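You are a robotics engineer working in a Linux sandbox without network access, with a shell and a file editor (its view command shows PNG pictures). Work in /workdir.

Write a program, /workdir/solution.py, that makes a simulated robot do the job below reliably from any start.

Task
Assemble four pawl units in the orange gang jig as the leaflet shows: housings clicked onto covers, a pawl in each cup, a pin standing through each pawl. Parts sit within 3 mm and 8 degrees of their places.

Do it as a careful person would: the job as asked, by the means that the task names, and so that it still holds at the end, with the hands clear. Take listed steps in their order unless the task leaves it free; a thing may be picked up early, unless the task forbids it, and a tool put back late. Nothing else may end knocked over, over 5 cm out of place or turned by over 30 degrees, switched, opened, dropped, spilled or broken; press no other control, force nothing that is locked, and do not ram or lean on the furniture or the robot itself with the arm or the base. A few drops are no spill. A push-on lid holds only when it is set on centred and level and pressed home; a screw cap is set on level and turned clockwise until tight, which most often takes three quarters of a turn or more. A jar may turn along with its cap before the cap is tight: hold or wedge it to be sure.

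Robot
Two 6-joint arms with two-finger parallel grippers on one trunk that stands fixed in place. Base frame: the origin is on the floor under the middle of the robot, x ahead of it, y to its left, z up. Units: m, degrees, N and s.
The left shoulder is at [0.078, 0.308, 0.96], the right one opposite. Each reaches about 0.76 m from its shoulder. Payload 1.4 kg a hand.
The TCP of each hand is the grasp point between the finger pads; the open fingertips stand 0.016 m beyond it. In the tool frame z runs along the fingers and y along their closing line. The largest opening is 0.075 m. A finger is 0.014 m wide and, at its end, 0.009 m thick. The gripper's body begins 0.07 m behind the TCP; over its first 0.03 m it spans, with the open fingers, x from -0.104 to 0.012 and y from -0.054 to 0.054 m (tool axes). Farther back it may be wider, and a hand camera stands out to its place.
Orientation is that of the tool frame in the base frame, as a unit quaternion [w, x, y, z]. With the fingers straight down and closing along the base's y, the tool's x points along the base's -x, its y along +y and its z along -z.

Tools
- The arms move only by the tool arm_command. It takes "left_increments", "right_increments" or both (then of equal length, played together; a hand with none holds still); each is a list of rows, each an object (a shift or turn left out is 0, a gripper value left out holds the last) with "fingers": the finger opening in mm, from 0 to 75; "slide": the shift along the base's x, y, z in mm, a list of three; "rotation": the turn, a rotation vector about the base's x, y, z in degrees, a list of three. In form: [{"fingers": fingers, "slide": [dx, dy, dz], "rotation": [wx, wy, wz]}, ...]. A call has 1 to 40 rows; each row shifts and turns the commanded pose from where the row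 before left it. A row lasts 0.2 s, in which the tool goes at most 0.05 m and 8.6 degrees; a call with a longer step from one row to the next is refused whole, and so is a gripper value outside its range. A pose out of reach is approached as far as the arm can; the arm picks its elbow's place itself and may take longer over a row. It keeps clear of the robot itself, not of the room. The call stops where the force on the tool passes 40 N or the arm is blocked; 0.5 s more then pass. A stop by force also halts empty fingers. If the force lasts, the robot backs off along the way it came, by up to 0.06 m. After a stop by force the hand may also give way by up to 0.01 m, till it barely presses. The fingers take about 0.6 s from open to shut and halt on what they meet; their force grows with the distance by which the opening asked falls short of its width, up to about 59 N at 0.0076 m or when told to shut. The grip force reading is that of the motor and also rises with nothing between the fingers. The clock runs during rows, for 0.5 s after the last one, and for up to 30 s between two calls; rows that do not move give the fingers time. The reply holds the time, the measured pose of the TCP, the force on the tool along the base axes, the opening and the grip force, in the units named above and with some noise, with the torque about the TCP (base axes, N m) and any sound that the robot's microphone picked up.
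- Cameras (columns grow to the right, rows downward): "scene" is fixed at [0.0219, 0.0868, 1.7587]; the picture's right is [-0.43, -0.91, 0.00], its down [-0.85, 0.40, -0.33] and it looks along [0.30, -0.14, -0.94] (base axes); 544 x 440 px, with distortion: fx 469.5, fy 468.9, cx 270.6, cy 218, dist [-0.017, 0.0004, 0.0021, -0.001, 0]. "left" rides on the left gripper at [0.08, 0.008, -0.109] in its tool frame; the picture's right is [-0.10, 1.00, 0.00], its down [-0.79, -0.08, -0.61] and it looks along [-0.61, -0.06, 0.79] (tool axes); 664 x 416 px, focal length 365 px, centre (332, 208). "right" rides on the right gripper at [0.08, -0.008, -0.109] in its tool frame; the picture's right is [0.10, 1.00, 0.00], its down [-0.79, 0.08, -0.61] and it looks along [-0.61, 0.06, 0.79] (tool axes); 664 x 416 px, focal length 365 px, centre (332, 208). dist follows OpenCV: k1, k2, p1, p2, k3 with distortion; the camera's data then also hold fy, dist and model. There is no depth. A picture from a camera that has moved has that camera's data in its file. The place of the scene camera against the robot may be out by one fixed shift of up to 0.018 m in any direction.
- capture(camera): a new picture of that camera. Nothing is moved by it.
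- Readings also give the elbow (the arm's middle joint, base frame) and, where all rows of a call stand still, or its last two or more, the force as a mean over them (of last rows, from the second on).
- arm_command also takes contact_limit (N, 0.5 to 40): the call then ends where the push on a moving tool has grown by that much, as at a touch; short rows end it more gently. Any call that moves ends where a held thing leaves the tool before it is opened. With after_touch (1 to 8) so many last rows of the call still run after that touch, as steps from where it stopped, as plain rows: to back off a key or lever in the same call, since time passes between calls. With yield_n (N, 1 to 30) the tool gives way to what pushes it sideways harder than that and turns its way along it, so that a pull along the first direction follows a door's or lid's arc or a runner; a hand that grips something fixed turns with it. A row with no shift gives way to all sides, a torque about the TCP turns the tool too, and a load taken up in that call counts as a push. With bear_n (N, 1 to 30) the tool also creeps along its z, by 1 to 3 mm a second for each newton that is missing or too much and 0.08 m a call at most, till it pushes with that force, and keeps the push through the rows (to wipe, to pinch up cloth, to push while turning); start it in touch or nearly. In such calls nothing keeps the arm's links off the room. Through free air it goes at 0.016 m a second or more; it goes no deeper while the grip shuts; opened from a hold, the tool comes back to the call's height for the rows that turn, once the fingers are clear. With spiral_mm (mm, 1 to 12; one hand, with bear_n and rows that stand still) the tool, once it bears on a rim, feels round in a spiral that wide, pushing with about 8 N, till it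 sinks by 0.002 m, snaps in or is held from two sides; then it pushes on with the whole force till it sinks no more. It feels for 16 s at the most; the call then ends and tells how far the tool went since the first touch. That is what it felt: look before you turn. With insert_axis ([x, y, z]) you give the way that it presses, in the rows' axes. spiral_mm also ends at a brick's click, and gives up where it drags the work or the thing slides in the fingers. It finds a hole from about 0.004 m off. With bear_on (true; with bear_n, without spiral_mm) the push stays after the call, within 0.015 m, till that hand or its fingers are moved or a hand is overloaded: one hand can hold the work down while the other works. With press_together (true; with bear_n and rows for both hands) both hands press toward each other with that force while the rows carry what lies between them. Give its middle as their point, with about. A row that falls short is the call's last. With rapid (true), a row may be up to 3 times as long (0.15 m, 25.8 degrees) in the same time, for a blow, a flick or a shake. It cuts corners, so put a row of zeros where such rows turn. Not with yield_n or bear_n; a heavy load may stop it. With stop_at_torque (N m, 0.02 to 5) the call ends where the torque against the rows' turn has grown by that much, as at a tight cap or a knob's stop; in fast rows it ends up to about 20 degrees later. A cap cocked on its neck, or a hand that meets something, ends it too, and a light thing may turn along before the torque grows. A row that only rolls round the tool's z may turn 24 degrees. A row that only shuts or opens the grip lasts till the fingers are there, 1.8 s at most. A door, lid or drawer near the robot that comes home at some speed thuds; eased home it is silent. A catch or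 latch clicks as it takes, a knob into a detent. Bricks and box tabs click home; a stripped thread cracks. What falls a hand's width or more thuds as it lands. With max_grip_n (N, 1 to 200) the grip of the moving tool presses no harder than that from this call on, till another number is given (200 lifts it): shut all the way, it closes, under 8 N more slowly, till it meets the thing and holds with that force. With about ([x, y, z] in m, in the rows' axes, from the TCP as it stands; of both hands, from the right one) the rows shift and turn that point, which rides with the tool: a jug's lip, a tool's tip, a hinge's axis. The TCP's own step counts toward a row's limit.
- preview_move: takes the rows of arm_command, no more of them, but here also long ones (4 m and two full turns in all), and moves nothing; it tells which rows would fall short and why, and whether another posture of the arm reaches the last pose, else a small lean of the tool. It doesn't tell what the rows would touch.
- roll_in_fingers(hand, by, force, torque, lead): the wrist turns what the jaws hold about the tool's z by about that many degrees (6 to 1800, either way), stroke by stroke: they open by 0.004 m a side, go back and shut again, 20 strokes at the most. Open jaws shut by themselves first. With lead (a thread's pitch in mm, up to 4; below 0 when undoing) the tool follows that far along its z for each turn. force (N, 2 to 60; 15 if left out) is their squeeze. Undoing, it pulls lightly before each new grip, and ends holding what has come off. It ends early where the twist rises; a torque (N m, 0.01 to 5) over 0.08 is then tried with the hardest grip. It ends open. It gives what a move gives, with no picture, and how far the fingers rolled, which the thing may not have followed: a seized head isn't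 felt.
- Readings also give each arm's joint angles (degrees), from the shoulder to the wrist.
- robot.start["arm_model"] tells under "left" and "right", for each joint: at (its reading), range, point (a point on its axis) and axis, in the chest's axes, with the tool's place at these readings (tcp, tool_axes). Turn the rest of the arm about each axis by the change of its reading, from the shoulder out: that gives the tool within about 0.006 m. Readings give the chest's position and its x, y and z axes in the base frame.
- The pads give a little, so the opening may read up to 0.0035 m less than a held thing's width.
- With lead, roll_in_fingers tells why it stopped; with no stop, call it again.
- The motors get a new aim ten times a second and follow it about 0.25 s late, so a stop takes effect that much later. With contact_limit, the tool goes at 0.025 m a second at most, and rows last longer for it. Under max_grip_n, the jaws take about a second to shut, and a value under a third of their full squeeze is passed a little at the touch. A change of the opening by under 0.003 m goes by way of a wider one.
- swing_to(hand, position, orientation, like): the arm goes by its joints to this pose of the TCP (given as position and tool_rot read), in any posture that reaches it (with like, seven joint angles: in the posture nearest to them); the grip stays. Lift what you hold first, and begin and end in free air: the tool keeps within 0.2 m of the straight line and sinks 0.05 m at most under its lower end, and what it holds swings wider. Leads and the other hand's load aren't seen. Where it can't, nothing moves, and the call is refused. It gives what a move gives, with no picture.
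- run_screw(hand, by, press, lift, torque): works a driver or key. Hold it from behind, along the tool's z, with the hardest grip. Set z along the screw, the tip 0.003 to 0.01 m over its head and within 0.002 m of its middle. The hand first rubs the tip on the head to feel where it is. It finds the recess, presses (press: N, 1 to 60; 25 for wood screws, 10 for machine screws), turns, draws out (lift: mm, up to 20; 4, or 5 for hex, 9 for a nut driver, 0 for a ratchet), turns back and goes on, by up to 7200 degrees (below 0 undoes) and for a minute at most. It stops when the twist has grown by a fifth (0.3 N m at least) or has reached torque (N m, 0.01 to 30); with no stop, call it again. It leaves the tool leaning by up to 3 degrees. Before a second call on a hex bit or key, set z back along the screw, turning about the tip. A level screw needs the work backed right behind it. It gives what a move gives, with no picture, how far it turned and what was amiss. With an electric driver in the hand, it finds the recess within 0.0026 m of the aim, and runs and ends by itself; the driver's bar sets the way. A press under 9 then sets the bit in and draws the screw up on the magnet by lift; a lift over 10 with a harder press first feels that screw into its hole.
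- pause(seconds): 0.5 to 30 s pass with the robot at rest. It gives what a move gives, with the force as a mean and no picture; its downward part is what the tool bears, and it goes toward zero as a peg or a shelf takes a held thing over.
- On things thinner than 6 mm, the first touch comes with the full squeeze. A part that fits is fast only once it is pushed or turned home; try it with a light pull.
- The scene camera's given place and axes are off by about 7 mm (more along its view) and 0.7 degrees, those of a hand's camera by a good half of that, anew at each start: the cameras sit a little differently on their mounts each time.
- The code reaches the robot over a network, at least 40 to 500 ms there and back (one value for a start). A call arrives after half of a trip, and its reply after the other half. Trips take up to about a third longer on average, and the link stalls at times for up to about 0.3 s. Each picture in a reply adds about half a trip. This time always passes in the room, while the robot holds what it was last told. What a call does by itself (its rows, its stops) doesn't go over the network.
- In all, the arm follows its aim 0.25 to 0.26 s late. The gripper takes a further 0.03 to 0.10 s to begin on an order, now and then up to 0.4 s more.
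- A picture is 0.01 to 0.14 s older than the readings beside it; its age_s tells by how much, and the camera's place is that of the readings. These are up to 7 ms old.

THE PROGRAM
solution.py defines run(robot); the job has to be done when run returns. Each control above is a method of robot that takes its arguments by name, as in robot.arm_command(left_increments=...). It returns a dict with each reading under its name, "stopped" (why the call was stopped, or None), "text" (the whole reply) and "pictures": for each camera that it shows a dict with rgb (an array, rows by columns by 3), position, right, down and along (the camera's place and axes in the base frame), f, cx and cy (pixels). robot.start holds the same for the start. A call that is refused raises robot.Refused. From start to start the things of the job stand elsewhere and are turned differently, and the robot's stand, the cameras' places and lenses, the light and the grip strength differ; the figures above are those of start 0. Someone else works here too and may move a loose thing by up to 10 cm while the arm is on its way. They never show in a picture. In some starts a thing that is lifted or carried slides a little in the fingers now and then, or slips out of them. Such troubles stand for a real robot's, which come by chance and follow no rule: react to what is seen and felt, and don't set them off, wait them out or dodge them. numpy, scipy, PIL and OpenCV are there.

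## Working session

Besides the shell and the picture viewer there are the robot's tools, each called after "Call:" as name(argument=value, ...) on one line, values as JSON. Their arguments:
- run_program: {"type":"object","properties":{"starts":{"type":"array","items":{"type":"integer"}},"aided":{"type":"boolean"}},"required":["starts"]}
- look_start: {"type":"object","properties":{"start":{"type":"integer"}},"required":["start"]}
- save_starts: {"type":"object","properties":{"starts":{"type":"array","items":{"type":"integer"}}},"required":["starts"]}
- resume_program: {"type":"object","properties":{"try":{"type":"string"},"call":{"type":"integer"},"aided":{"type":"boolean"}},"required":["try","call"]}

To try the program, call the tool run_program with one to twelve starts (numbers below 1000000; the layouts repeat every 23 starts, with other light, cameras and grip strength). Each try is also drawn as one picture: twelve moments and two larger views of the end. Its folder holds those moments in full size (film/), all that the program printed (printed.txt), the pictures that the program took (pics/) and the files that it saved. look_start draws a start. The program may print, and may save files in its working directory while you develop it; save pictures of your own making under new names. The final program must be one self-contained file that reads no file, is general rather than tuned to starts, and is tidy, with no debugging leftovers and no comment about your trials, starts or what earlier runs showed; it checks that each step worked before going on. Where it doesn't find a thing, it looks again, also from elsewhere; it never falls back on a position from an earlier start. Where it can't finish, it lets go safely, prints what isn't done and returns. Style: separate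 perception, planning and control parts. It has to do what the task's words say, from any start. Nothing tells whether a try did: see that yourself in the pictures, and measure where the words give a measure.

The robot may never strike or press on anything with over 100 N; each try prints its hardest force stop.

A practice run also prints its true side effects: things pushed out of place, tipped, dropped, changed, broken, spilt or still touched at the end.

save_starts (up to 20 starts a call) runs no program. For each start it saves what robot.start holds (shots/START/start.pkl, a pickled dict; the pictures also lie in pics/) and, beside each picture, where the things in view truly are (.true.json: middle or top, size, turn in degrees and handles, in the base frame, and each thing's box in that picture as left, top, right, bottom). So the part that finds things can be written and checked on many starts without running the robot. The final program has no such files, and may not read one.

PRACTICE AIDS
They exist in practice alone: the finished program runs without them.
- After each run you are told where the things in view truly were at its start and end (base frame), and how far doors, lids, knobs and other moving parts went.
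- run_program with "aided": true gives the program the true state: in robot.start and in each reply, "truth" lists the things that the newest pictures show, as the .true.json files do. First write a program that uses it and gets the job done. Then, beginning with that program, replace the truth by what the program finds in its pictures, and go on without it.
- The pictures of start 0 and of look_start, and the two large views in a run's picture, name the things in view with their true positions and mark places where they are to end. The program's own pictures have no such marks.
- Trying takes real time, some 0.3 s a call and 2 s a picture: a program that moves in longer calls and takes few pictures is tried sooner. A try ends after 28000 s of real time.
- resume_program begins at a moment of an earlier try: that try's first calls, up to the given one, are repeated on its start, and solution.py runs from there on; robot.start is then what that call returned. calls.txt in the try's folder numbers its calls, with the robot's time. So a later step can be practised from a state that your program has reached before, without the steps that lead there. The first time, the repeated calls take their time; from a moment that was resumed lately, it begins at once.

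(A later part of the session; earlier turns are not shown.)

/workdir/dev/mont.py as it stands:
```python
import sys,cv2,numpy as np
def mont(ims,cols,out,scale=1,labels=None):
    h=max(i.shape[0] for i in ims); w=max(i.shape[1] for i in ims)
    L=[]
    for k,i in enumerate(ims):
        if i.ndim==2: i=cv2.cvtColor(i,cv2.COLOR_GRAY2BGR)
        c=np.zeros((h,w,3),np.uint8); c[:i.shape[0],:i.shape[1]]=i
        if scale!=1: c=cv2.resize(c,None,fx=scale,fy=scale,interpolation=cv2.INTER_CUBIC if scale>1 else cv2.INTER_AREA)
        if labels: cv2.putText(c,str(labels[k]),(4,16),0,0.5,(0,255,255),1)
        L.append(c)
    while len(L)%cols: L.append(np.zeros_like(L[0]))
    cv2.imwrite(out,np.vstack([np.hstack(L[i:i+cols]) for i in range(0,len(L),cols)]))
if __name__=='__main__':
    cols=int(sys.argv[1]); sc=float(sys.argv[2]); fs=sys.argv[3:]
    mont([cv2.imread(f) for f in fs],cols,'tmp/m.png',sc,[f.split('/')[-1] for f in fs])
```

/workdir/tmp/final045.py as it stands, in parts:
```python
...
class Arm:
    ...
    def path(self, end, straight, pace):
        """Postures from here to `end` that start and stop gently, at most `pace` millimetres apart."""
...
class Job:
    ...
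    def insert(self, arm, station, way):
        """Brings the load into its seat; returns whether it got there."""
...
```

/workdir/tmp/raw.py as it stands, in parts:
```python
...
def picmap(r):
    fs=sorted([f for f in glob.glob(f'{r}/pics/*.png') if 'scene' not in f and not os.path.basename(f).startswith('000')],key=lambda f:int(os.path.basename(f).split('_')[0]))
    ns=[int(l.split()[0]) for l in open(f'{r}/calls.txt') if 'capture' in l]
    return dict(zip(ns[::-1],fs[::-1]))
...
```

View /workdir/tmp/m.png

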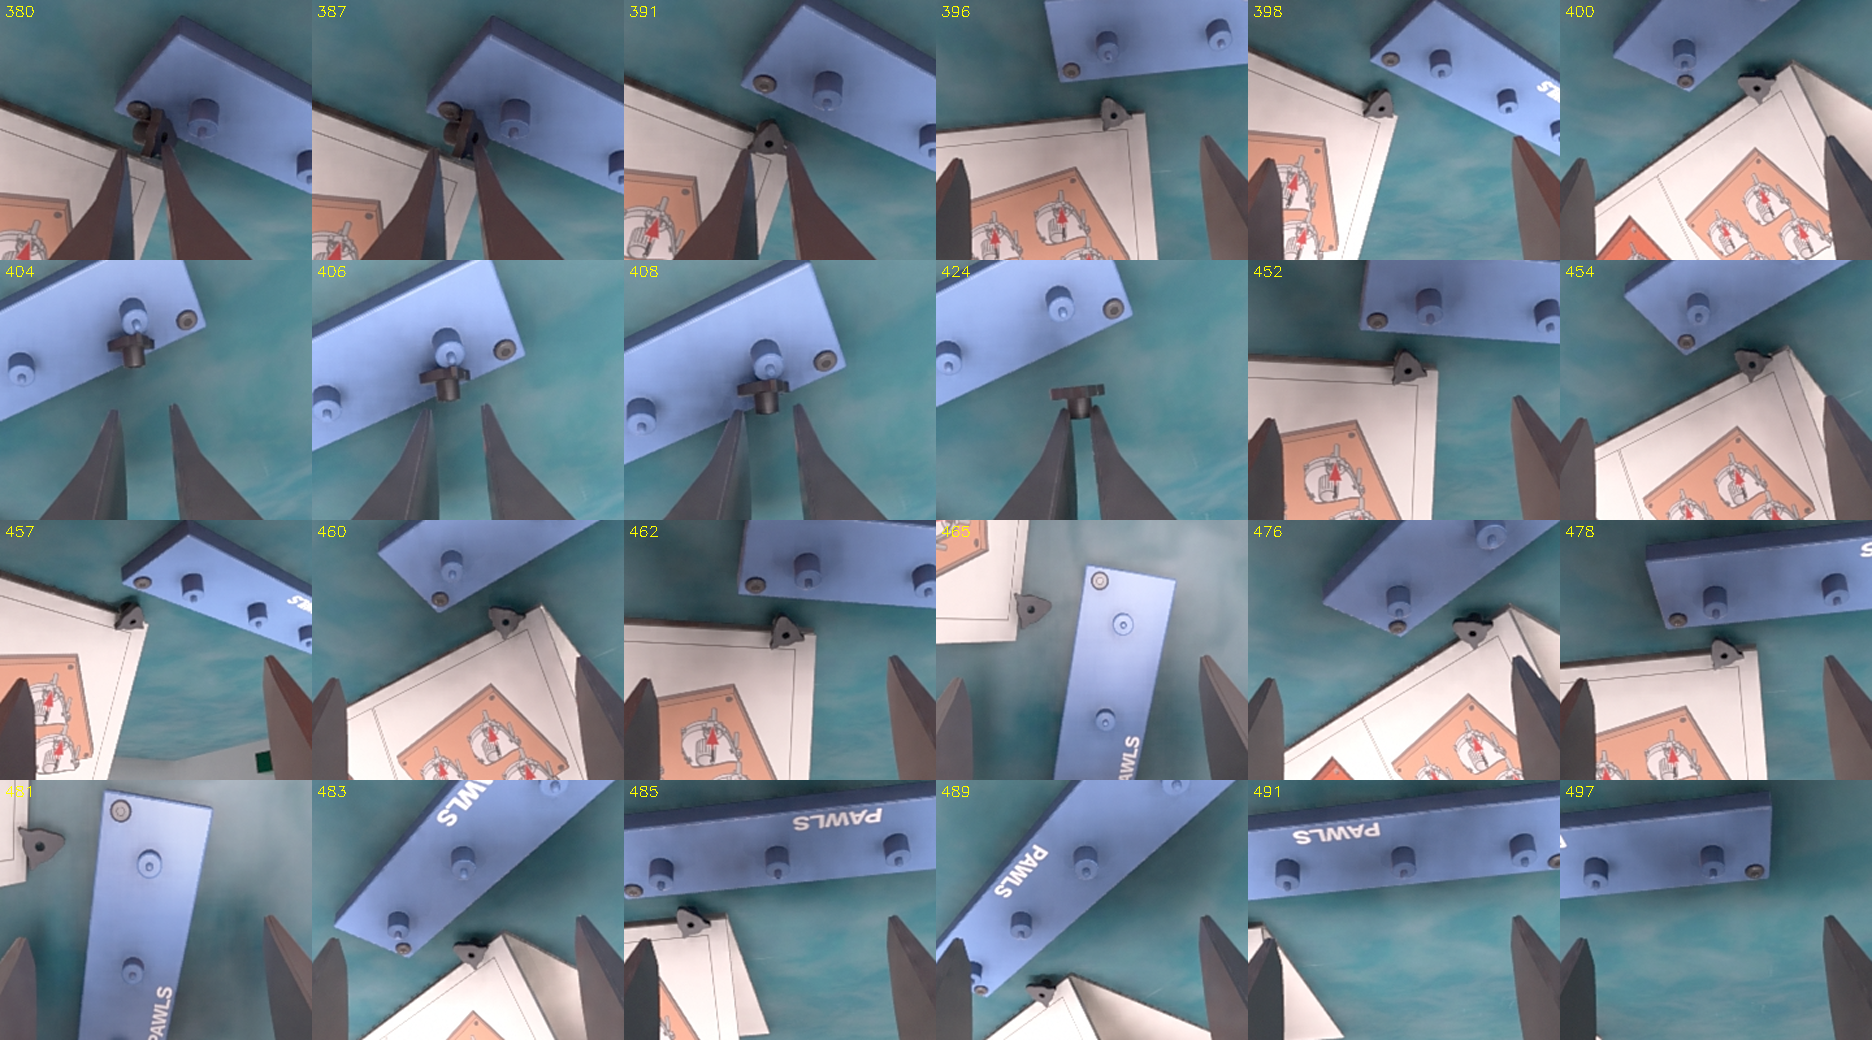

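```bash
cd /workdir; cmp solution.py tmp/final045.py && echo same; cat tmp/raw.py; ls; ls runs 2>/dev/null | tail -12
```

```text
same
import sys,glob,cv2,os,numpy as np; sys.path.insert(0,'/workdir/dev'); from mont import mont
def picmap(r):
    fs=sorted([f for f in glob.glob(f'{r}/pics/*.png') if 'scene' not in f and not os.path.basename(f).startswith('000')],key=lambda f:int(os.path.basename(f).split('_')[0]))
    ns=[int(l.split()[0]) for l in open(f'{r}/calls.txt') if 'capture' in l]
    return dict(zip(ns[::-1],fs[::-1]))
# raw.py RUN cols scale gamma x0 x1 y0 y1 n...
if __name__=='__main__':
  r=sorted(glob.glob(f'/workdir/runs/{sys.argv[1]}*'))[0]; g=float(sys.argv[4]); x0,x1,y0,y1=map(int,sys.argv[5:9]); ns=sys.argv[9:]
  ims=[]; pm=picmap(r)
  for n in ns:
    im=cv2.imread(pm[int(n)])[y0:y1,x0:x1]
    im=(255*(im/255)**g).astype(np.uint8); s=float(sys.argv[3]); ims.append(cv2.resize(im,None,fx=s,fy=s,interpolation=cv2.INTER_CUBIC))
  mont(ims,int(sys.argv[2]),'/workdir/tmp/m.png',1,ns)
__pycache__
cr.py
dev
dry_all.sh
ed.py
lg.sh
mk.sh
old
ov.sh
pics
res.sh
runs
shots
solution.py
src
src_bak1
src_bak10
src_bak11
src_bak2
src_bak3
src_bak4
src_bak5
src_bak6
src_bak7
src_bak8
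src_bak9
start0
tmp
044_start116
044_start120
044_start121
044_start122
044_start125
044_start126
045_start123
045_start124
045_start127
045_start135
045_start139
045_start148
```

```bash
cd /workdir; cat src/i_job.py; cat src/k_job.py
```

```text
class Lookout:
    """Takes the cameras to where they are needed, and finds things."""

    # The hand's yaw and tilt for a series of pictures from different directions.
    ANGLES = ((0, -10), (50, 10), (-50, 10), (0, 25), (85, -5), (-85, -5), (25, 0))

    def __init__(self, robot):
        self.scene = Scene(robot.start)
        self.arms = {side: Arm(robot, self.scene, side) for side in SIDES}
        self.leads, self.rounds = collections.defaultdict(list), 0

    def use(self, side):
        """An arm, once the other one is out of its way."""
        for other in self.arms.values():
            if other.side != side:
                other.park()
        return self.arms[side]

    def view(self, target, distance, **wishes):
        """A picture of a point, by whichever arm can take it best; None if neither can."""
        plans = {side: plan_view(self.scene, rig, target, distance, **wishes) for side, rig in self.scene.rigs.items()}
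        side = min(plans, key=lambda side: plans[side][0] + 3 * self.arms[side].parked
                   - self.scene.rigs[side].outward * target[1] / 100)
        return self.view_from(side, plans[side][1])

    def view_from(self, side, tool):
        """A picture from a tool pose; None if there is no such pose or the arm doesn't get there."""
        if tool is None:
            return None
        arm = self.use(side)
        try:
            arm.travel(tool, fingers=75)
        except Trouble as trouble:
            print("A picture is left out: %s." % trouble)
            return None
        return arm.look()

    def close_views(self, target, distance, count, first=0):
        """Pictures of a point from several directions."""
        views = []
        for yaw, tilt in np.roll(self.ANGLES, -first, 0)[:count]:
            seen_along = [unit(target - view.pose[:3, 3]) for view in views]
            views += filter(None, [self.view(target, distance, yaw=yaw, tilt=tilt, avoid=seen_along)])
        return views

    def lacks(self, *kinds):
        return any(len(self.scene.all(kind)) < (len(STATIONS) if kind in PARTS else 1) for kind in kinds)

    def sweep(self, places, distance, yaw=0, kinds=None):
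        """Looks at places (x, y to the arm's own side) with each arm; given kinds, only while one is lacking."""
        for side, rig in self.scene.rigs.items():
            for x, y in places:
                if kinds is None or self.lacks(*kinds):
                    target = np.array([x, rig.outward * y, 0])
                    view = self.view_from(side, plan_view(self.scene, rig, target, distance, rig.outward * yaw)[1])
                    if view:
                        discover(self.scene, view)

    def survey(self):
        """Finds the fixtures, covers and housings, and notes where the small parts should be."""
        scene = self.scene
        for arm in self.arms.values():
            discover(scene, arm.look())
        self.sweep(((340, 380), (340, 60), (480, 120), (500, 380), (660, 330), (660, 60)), 340)
        if not scene.one("leaflet"):
            discover_leaflet(scene, scene.views)
        self.search_bench("jig", "strip", "rack", "cover", "housing")
        if self.lacks("jig", "strip", "rack"):
            raise Trouble("the jig, the pawls' strip or the pins' rack was not found")
        self.leads["pawl"] = [apply(scene.one("strip").pose, (-5, y, 10)) for y in (40, -40)]
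        for y in SLOTS:
            scene.put_on(Body("pin", None), scene.one("rack"), flat_pose(0, y, RACK_FLOOR), spread(0.3, (1.5, 1.5, 0)))

    def search_bench(self, *kinds):
        for yaw in (-40, 40):
            self.sweep(grid((240, 360, 490, 620, 740), (0, 220, 440)), 280, yaw + 15 * (self.rounds % 3), kinds)

    def search_pawls(self, place, reach):
        """Finds the pawls around a place; one that shows poorly and off to the side gets pictures of its own."""
        views = self.close_views(place, 185, 3, self.rounds)
        for pawl in discover_pawls(self.scene, views, place, reach):
            if views[-1].scores[pawl][0] < 0.85 and np.linalg.norm(pawl.middle - place) > 30:
                self.scene.forget(pawl)
                self.search_pawls(pawl.middle, 15)

    def search_shells(self, kind, place):
        """Finds the covers or housings around a place: flat on the table, or else fallen onto something."""
        views = self.close_views(place * (1, 1, 0) + 45 * UP, 255, 3, self.rounds)
        for view in views[::-1]:
            discover(self.scene, view)
        if self.lacks(kind):
            discover_fallen(self.scene, views, kind, place)

    def search_around(self, kind, place):
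        if kind == "pawl":
            self.search_pawls(place, 110)
        elif kind == "pin":
            discover_pins(self.scene, self.close_views(place, 185, 2, self.rounds))
        else:
            self.search_shells(kind, place)

    def search(self, kind, widely):
        """Looks for the unknown parts of a kind where they were last seen or should be, or else all over."""
        leads = self.leads[kind]
        for place in leads[::-1]:
            if self.lacks(kind):
                self.search_around(kind, place)
        if self.lacks(kind):
            self.rounds += 1
            if widely:
                self.search_widely(kind, leads)
        if not self.lacks(kind):
            leads.clear()

    def search_widely(self, kind, leads):
        if kind == "pawl":
            strip, jig = self.scene.one("strip"), self.scene.one("jig")
            places = [*grid(range(290, 720, 140), range(-420, 600, 140), [10]), jig.pose[:3, 3] + 26 * UP]
            places.sort(key=lambda place: np.linalg.norm(place - [strip.middle, *leads][-1]))
            for place in [*leads, *apply(strip.pose, grid([0], SLOTS, [10])), *places]:
                if self.lacks(kind):
                    self.search_around(kind, place)
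        elif kind == "pin":
            for place in apply(self.scene.one("rack").pose, grid([0], SLOTS, [20])):
                if self.lacks(kind):
                    self.search_around(kind, place)
        else:
            self.search_around(kind, self.scene.one("jig").middle)
            self.search_bench(kind)

    def lose(self, part):
        """Forgets a part, and notes where to look for it."""
        self.leads[part.kind].append(part.middle if part.middle[2] < 70 else part.middle * (1, 1, 0) + 10 * UP)
        self.scene.forget(part)

    def check_doubts(self):
        """Has a good look at each loose part that the latest pictures did not show where it was."""
        for part in [part for part in self.scene.standing() if part.missable and part.misses > 1]:
            views = self.close_views(part.middle, 185 if part.small else 260, 2)
            if views and not any(view.scores.get(part, (0, 0))[0] > part.least_share + 0.1 for view in views):
                self.lose(part)
            part.misses = 0


class Job:
    """Builds the units in the leaflet's order: all covers, all housings, all pawls, all pins."""

    # How high over its seat a part is lined up, how exactly, and how near to the seat it must then come down.
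    ENTRIES = {"cover": (24, 1.4, 2.5), "housing": (17, 1.2, 4), "pawl": (9.5, 0.7, 1.8)}
    # How far a part may end from its seat: sideways and in height (mm), in tilt and in yaw (degrees).
    TOLERANCES = {"cover": (2.6, 1.8, 4, 6.5), "housing": (2.6, 1.5, 4, 6.5), "pawl": (2.7, 1.6, 7, 180),
                  "pin": (2.7, 2.6, 9, 180)}

    def __init__(self, robot):
        self.lookout = Lookout(robot)
        self.scene, self.handler = self.lookout.scene, Handler(self.lookout)
        self.units, self.twists = [{} for _ in STATIONS], collections.Counter()
        self.shunned = []

    def seat(self, kind, station):
        jig = self.scene.one("jig").pose
        if kind in ("cover", "housing"):
            return jig @ flat_pose(*STATIONS[station], SEATS[kind])
        housing = self.units[station]["housing"].pose
        return housing @ flat_pose(*CUP, SEATS[kind], yaw_of(inv(housing) @ jig) / 2)

    def sits_well(self, part, station):
        offset = inv(self.seat(part.kind, station)) @ part.pose
        errors = np.hypot(*offset[:2, 3]), offset[2, 3], tilt_of(offset), yaw_of(offset)
        return np.all(np.abs(errors) <= self.TOLERANCES[part.kind])

    def open_stations(self, kind):
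        """The stations that are ready for a part of this kind."""
        return [station for station, unit in enumerate(self.units) if set(unit) == set(PARTS[:PARTS.index(kind)])]

    def free_stations(self, kind, own=None):
        """The open stations at which no loose part of this kind lies, other than one's `own`."""
        others = [part for part in self.loose(kind) if part is not own]
        return [station for station in self.open_stations(kind)
                if all(apart(other.pose, self.seat(kind, station))[0] > 30 for other in others)]

    def crooked_stations(self):
        """The stations whose pawl is turned too far from the jig or its housing; it turns more exactly on its pin."""
        def crooked(unit):
            turns = [yaw_of(inv(body.pose) @ unit["pawl"].pose) for body in (self.scene.one("jig"), unit["housing"])]
            return np.abs(turns).max() > max(6.3 if "pin" in unit else 15, np.ptp(turns) / 2 + 2.5)

        return [station for station, unit in enumerate(self.units) if "pawl" in unit and crooked(unit)]

    def loose(self, kind):
        return [part for part in self.scene.all(kind) if part.loose]

    def goals(self, part):
        """The ways to leave a part at a free station: (station, pose from the seat), pose and cost of each."""
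        ways = [(np.eye(4), 0)]
        if part.kind == "pawl":
            ways = [(pose(drop * UP), (drop / 2.5) ** 2) for drop in (1, 1.8, 2.6, 3.4, 4.2)]
        elif part.kind == "pin":
            ways = [(flat_pose(0, 0, 0, yaw), 0) for yaw in range(0, 360, 15)]
        rows = [((station, way), self.seat(part.kind, station) @ way, cost)
                for station in self.free_stations(part.kind, part) for way, cost in ways]
        return [np.array([row[k] for row in rows], object if k == 0 else float) for k in range(3)]

    def fetch(self, kind):
        """Takes up a loose part and returns the arm and the planned move, or else shoves one to a better place."""
        jig = self.scene.one("jig")
        parts = sorted(self.loose(kind), key=lambda part: (part.middle[2] < 30, tilt_of(part.pose) > 12,
                                                           np.linalg.norm(part.middle - jig.middle)))
        for part in parts:
            _, places, costs = self.goals(part)
            move = len(places) and plan_move(self.scene, part, places, costs, self.shunned)
            if move:
                self.shunned.append((move.side, part.pose @ move.grasp.pose))
                return self.handler.pick(part, move, lambda rig: not move.direct or plan_release(
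                    self.scene, rig, places, costs) is not None), move
        for part in parts:
            stroke = kind != "pin" and (plan_shove if part.small else plan_drag)(self.scene, part, self.shunned)
            if stroke:
                self.shunned.append((stroke.side, stroke.start))
                return self.handler.shove(part, stroke)
        self.lookout.rounds += 1
        for part in parts:
            if part.missable:
                self.lookout.lose(part)
        raise Trouble("no %s can be picked up" % kind)

    def set_down(self, arm, wanted=None):
        """Leaves the load at a place on the way, or at any spare place."""
        part, place = arm.rig.held, plan_set_down(self.scene, arm.rig, wanted)
        if place is None:
            raise Trouble("there is no place to leave the %s" % part.kind)
        entry, across, play, tries = (13, 0.8, 3, 9) if part.kind == "pin" else (6, 2.5, 4, 3)
        self.handler.lower(arm, lambda: place, entry, across, play, tries=tries)
        self.handler.release(arm, stroke_after(place))
        if part.kind == "pawl" or tilt_of(place) > 5:
            self.lookout.lose(part)
        else:
            arm.look()

    def insert(self, arm, station, way):
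        """Brings the load into its seat; returns whether it got there."""
        kind, unit = arm.rig.held.kind, self.units[station]

        def place():
            return self.seat(kind, station) @ way

        if kind == "pin":
            return self.handler.thread(arm, place, unit["pawl"], unit["housing"])
        entry, across, play = self.ENTRIES[kind]
        for _ in range(3):
            if not self.handler.lower(arm, place, entry - way[2, 3], across, play, list(unit.values())[-1:]):
                return False
            if kind != "housing" or self.handler.press(arm):
                return True
            self.handler.lift(arm, entry)
            self.handler.watch(arm, unit.values(), 1)
        return False

    def deliver(self, arm, move):
        part = arm.rig.held
        labels, places, costs = self.goals(part)
        index = plan_release(self.scene, arm.rig, places, costs) if move.direct else None
        if index is None:
            return self.set_down(arm, None if move.direct else move.goal)
        station, way = labels[index]
        if not self.insert(arm, station, way):
            raise Trouble("a %s did not go into its place" % part.kind)
        self.handler.release(arm)
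        self.units[station][part.kind] = part
        self.examine(station, ["pin", "pawl"] if part.kind == "pin" else [part.kind], arm)

    def find_again(self, kind, station, dropped, views):
        """Finds a part afresh near its seat, in the given pictures and in more from other sides; else None."""
        small = shape_of(kind).small
        noise = spread(0.7, (2, 2, 6)) if small else spread(1.5, 3)
        for count, group in zip((3, 5), dropped_poses(kind, dropped)):
            if small and len(views) < count:
                target = apply(self.seat(kind, station), 12 * UP)
                views += self.lookout.close_views(target, 165, count - len(views), len(views))
            seat = self.seat(kind, station)
            found = views and self.scene.adopt(views, [(kind, seat @ guess, noise) for guess in group],
                                               *((0.68, 40) if kind == "pin" else (0.55, 60)))
            if not found and kind == "pin" and shank_shows(views, seat):
                found = Body(kind, seat)
                self.scene.put(found, seat, noise)
            if found:
                return found
        return None

    def enter(self, part, station):
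        """Counts a part to its unit if it sits well. A pawl does however it is turned, and always under a pin."""
        unit = self.units[station]
        if "pin" in unit or self.sits_well(part, station):
            unit[part.kind], part.loose = part, False
            unit["cover"].buried = "housing" in unit

    def examine(self, station, kinds, arm=None):
        """Checks a station's topmost parts, first with the arm that has just let go there."""
        unit, views = self.units[station], []
        for kind in kinds:
            part = unit.pop(kind)
            dropped = inv(self.seat(kind, station)) @ part.pose
            self.scene.forget(part)
            if arm and not views:
                views.append(self.handler.watch(arm, [body for body in unit.values() if not body.buried], 1))
            found = self.find_again(kind, station, dropped, views)
            if "pin" in unit and not found:
                found = part
                self.scene.put(part, self.seat(kind, station) @ dropped, spread(0.7, 3))
            if found:
                found.clicked = part.clicked
                self.enter(found, station)
            else:
                self.lookout.leads[kind].append(self.seat(kind, station)[:3, 3])
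        for kind in set(kinds) - set(unit):
            raise Trouble("a %s does not sit well" % kind)

    def twist(self, station):
        """Turns a pawl right in its cup."""
        pawl = self.units[station]["pawl"]
        self.twists[station] += 1
        start, angle = raised(pawl.pose, 1), np.clip(yaw_of(inv(pawl.pose) @ self.seat("pawl", station)), -25, 25)
        move = Router(self.scene, pawl, start, [start @ flat_pose(0, 0, 0, angle)], 0, (), self.shunned).first_move()
        if not move:
            raise Trouble("a pawl cannot be turned in its cup")
        self.shunned.append((move.side, start @ move.grasp.pose))
        self.examine(station, ["pawl"], self.handler.twist(pawl, move, angle))

    def take_stock(self, kind):
        """Looks for what has gone astray, and all over if no part of this kind is at hand."""
        self.lookout.check_doubts()
        for station in self.free_stations("pin"):
            pin = self.lookout.lacks("pin") and self.find_again("pin", station, np.eye(4), [])
            if pin:
                self.enter(pin, station)
        for other in PARTS[:max(2, PARTS.index(kind) + 1)]:
            self.lookout.search(other, widely=other == kind and not self.loose(kind))

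    def recover(self):
        """Frees both hands: a part that has slipped out is given up for lost, one that is still held is set down."""
        for arm in self.lookout.arms.values():
            rig, part = arm.rig, arm.rig.held
            if part:
                arm.command([{}] * 4)
            if part and arm.lost_hold():
                self.scene.let_go(rig, 1, 3)
                self.lookout.lose(part)
            if not rig.held and rig.tool()[2, 3] < 100:
                arm.fingers(min(75, rig.width + 6))
            if rig.tool()[2, 3] < 100:
                self.handler.lift(arm, 40)
            if rig.held:
                self.handler.watch(arm, force=2)
                self.set_down(arm)

    def advance(self, kind):
        """Takes one step toward a part of this kind at each station; returns whether there was one to take."""
        crooked = [station for station in self.crooked_stations()
                   if self.twists[station] < (12 if "pin" in self.units[station] else 3)]
        if any(rig.held for rig in self.scene.rigs.values()):
            self.recover()
        elif crooked:
            self.twist(crooked[0])
        elif self.open_stations(kind):
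            self.take_stock(kind)
            fetched = self.open_stations(kind) and self.fetch(kind)
            if fetched:
                self.deliver(*fetched)
        else:
            return False
        return True

    def repeat(self, step, tries):
        """Repeats a step while it returns true or runs into trouble, but not into the same one again and again."""
        troubles = collections.Counter()
        for _ in range(tries):
            try:
                if not step():
                    return
                troubles.clear()
            except Trouble as trouble:
                print("Trouble: %s." % trouble)
                troubles[str(trouble)] += 1
                if step != self.recover:
                    self.repeat(self.recover, 3)
                if troubles[str(trouble)] > 3:
                    return

    def assemble(self):
        for kind in PARTS:
            self.repeat(functools.partial(self.advance, kind), 32)

    def report(self):
        for station, unit in enumerate(self.units):
            missing = [kind for kind in PARTS if kind not in unit]
            if missing:
                print("Not done: station %d lacks its %s." % (station + 1, ", ".join(missing)))
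        for station in self.crooked_stations():
            print("Not done: the pawl at station %d is turned wrongly." % (station + 1))

    def run(self):
        self.repeat(self.lookout.survey, 3)
        if not self.lookout.lacks("jig", "strip", "rack"):
            self.assemble()
            for station, unit in enumerate(self.units):
                if "pin" in unit:
                    self.repeat(functools.partial(self.examine, station, ["pin", "pawl"]), 1)
            self.assemble()
        self.repeat(self.recover, 3)
        for arm in self.lookout.arms.values():
            self.repeat(arm.park, 3)
        self.report()


def run(robot):
    Job(robot).run()
```

```bash
cd /workdir; cat > tmp/ends.py <<'EOF'
import sys,glob,cv2,numpy as np; sys.path.insert(0,'/workdir/dev'); sys.path.insert(0,'/workdir/tmp')
from mont import mont
from raw import picmap
ims=[];lab=[]
for s in sys.argv[2:]:
    r=f'/workdir/runs/{sys.argv[1]}_start{s}'
    pm=picmap(r); ns=sorted(pm)[-12:]
    for n in ns[1::3]:
        im=cv2.imread(pm[n])[32:172,252:412]
        im=(255*(im/255)**0.7).astype(np.uint8)
        ims.append(cv2.resize(im,None,fx=2.4,fy=2.4,interpolation=cv2.INTER_CUBIC)); lab.append(f'{s}:{n}')
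mont(ims,4,'/workdir/tmp/m.png',1,lab)
EOF
python3 tmp/ends.py 045 123 124 127 135 148; for s in 123 124 127 135 148; do echo == $s; cat runs/045_start$s/printed.txt; ls runs/045_start$s | tr '\n' ' '; tail -1 runs/045_start$s/calls.txt; done
```

```text
== 123
calls.txt film film.png pics printed.txt solution.py 854 1449.5 s arm_command
== 124
Trouble: a housing is not where it was.
calls.txt film film.png pics printed.txt solution.py 927 1580.5 s arm_command
== 127
Trouble: a housing is not where it was.
calls.txt film film.png pics printed.txt solution.py 858 1503.4 s arm_command
== 135
Trouble: a pawl is not where it was.
Trouble: a pin does not sit well.
Trouble: the fingers did not get hold of a pin.
Trouble: a pin does not sit well.
Trouble: the fingers did not get hold of a pin.
calls.txt film film.png pics printed.txt solution.py 1389 2339.8 s arm_command
== 148
Trouble: a pawl is not where it was.
calls.txt film film.png pics printed.txt solution.py 926 1838.0 s arm_command
```

View /workdir/tmp/m.png

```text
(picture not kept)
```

```bash
cd /workdir; cat src/f_small.py
```

```text
def dark_spots(scene, views, centre, reach):
    """Points around `centre` that look dark in every view that shows them, likeliest first."""
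    points = np.stack(np.meshgrid(*(centre[k] + np.arange(-reach, reach, 2.0) for k in (0, 1)),
                                  centre[2] + np.arange(-6, 11, 4), indexing="ij"), -1)
    points = points.reshape(len(points), -1, 3)
    votes, count = 0, 0
    for view in views:
        pixels = view.project(points)
        seen = view.shows(pixels)
        votes = votes + seen * np.log(sample(cv2.GaussianBlur(view.material("grey"), (0, 0), 5), pixels) + 0.05)
        count = count + seen
    darkness = np.exp(votes / np.maximum(count, 1)) * (count >= 2)
    points, darkness = points[darkness > 0.45], darkness[darkness > 0.45]
    for body in scene.standing():
        local = apply(inv(body.pose), points)
        if body.kind in ("strip", "rack"):
            darkness[np.hypot(local[:, 0] - BOLT[0], np.abs(local[:, 1]) - BOLT[1]) < 5] = 0
        else:
            distances = body.shape.distance(local)
            darkness *= (distances > (5 if body.kind == "pawl" else 1)) * np.where(distances < 12, 0.6, 1)
    while darkness.any():
        spot = points[darkness.argmax()]
        darkness[np.linalg.norm(points - spot, axis=1) < 9] = 0
        yield spot


def tangent_planes(view, spot):
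    """Outward normals of the planes through the camera that touch the dark blob at a spot."""
    centre, radius = view.project(spot), 14 * view.focal / apply(inv(view.pose), spot)[2]
    rows, columns = np.indices(view.clear.shape)
    near = np.hypot(columns - centre[0], rows - centre[1]) < radius
    labels = ndimage.label(near & view.clear & (view.material("grey") > 0.5))[0]
    label = view.shows(centre) and labels[int(centre[1]), int(centre[0])]
    if not label:
        return np.zeros((0, 3))
    blob, directions = np.argwhere(labels == label)[:, ::-1], circle(0, 0, 1)
    touches = blob[(blob @ directions.T).argmax(0)] + 0.5 * directions
    normals = np.c_[directions, -((touches - view.centre) * directions).sum(1) / view.focal]
    return unit(normals[view.shows(touches + 2 * directions)]) @ view.pose[:3, :3].T


def pawl_poses(views, spot, count=18):
    """The distinct poses of a pawl whose silhouettes best fill the dark blobs at a spot."""
    planes = [tangent_planes(view, spot) for view in views]
    if sum(len(normals) > 10 for normals in planes) < 2:
        return []
    normals = np.vstack(planes)
    levels = np.concatenate([own @ (view.pose[:3, 3] - spot) for own, view in zip(planes, views)])
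    rotations = (even_leans(330, 180)[:, None] @ turn(UP, np.arange(0, 360, 10) * DEG)).reshape(-1, 3, 3)
    corners = shape_of("pawl").corners[ConvexHull(shape_of("pawl").corners).vertices]
    gaps = levels - functools.reduce(np.maximum, (rotations @ corner @ normals.T for corner in corners))
    rows, weights = np.c_[normals, np.ones(len(normals))], np.ones_like(gaps)
    for _ in range(3):
        normal_matrix = (weights @ (rows[:, :, None] * rows[:, None]).reshape(-1, 16)).reshape(-1, 4, 4)
        shifts = np.linalg.solve(normal_matrix + np.diag([0.01, 0.01, 0.01, 5]), ((weights * gaps) @ rows)[..., None])
        weights = 1 / (1 + (gaps - shifts[..., 0] @ rows.T) ** 2 / 0.5)
    merit, frames = weights.mean(1), []
    while len(frames) < count and merit.max() > 0.55:
        best = merit.argmax()
        frames.append(pose(spot + shifts[best, :3, 0], rotations[best]))
        merit[(rotations * rotations[best]).sum((1, 2)) > 1 + 2 * np.cos(30 * DEG)] = 0
    return frames


def discover_pawls(scene, views, centre, reach):
    """Enters the unknown pawls that some close views show around a point."""
    if len(views) < 2:
        return []
    found = []
    for spot in itertools.islice(dark_spots(scene, views, centre, reach), 14):
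        if len(scene.all("pawl")) >= len(STATIONS) or any(np.linalg.norm(p.middle - spot) < 11 for p in found):
            continue
        frames = sorted(pawl_poses(views, spot), key=lambda frame: scene.rest_gap("pawl", frame) > 3)
        rough = scene.adopt(views, [("pawl", frame, spread(1, 7)) for frame in frames[:7]], 0.45, 100)
        if rough:
            scene.forget(rough)
            on_bare_table = rough.pose[2, 3] < 3 and tilt_of(rough.pose) < 12
            pawl = scene.adopt(views, [("pawl", rough.pose @ flat_pose(0, 0, 0, spin), spread(0.8, 7))
                                       for spin in (0, 120, 240)], 0.55 if on_bare_table else 0.7, 100)
            if pawl and any(np.linalg.norm(p.middle - pawl.middle) < 6 for p in scene.all("pawl") if p is not pawl):
                scene.forget(pawl)
            elif pawl:
                settle_flat(scene, pawl)
                found.append(pawl)
    return found


def discover_pins(scene, views):
    """Enters the unknown pins that some close views show standing in the rack."""
    for frame in scene.one("rack").pose @ pose(grid([0], SLOTS, [RACK_FLOOR])):
        if views and all(apart(pin.pose, frame)[0] > 10 for pin in scene.all("pin")):
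            scene.adopt(views, [("pin", frame, spread(0.4, (1.5, 1.5, 0)))], 0.3, 40)


def shank_shows(views, seat):
    """Whether most views show a pale streak where the shank of a seated pin leaves its pawl."""
    contrasts, axis = [], apply(seat, np.outer(np.linspace(15, 19, 5), UP))
    for view in views:
        side = unit(np.cross(axis[0] - view.pose[:3, 3], UP))
        lines = axis + np.arange(-1.2, 1.21, 0.2)[:, None, None] * side
        left, middle, right = (sample(view.cue("orange", 0.6), view.project(lines + k * side)).mean(1)
                               for k in (-2.5, 0, 2.5))
        beside = np.maximum(left, right)
        contrasts.append(((middle - beside) / (middle + beside + 30)).max())
    return np.median(contrasts or [0]) > 0.16


def dropped_poses(kind, relative):
    """Groups of guesses, likelier first, at how a part has come to rest that was let go at a pose from its seat."""
    x, y, yaw = *relative[:2, 3], yaw_of(relative)
    leans = [turn(UP, way * DEG) @ turn(LEFT, lean * DEG) @ turn(UP, (yaw - way) * DEG)
             for way, lean in grid(range(0, 360, 30), (16, 33))]
    if kind == "pawl":
        corners = shape_of(kind).corners
        return ([flat_pose(x / 2, y / 2, 0, yaw + spin) for spin in (0, -14, 14)],
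                [flat_pose(0, 0, 0, yaw + spin) for spin in range(0, 360, 20)]
                + [pose(-2 * lean[:, 2] * (1, 1, 0) - (corners @ lean[2]).min() * UP, lean) for lean in leans])
    if kind == "pin":
        floor = SEATS["pawl"] - SEATS["pin"]
        return ([np.eye(4), flat_pose(x, y, floor)],
                [pose(floor * UP - 6 * lean[:, 2] * (1, 1, 0), lean) for lean in leans])
    return ([relative, np.eye(4)],
            [flat_pose(x, y, z, yaw + spin) for z, spin in grid((0, 6, 12, 20), (-12, 0, 12))])


def settle_flat(scene, body):
    """Takes a body that looks nearly level to be level, and one that is nearly on the table to be on it."""
    if tilt_of(body.pose) < 9:
        up = body.pose[2, :3]
        scene.belief.measure([body], np.eye(6)[3:5], np.cross(UP, up)[:2], np.full(2, DEG))
        if abs(body.pose[2, 3]) < 2:
            scene.belief.measure([body], np.r_[up, 0, 0, 0][None], -body.pose[2:3, 3], [0.15])
```

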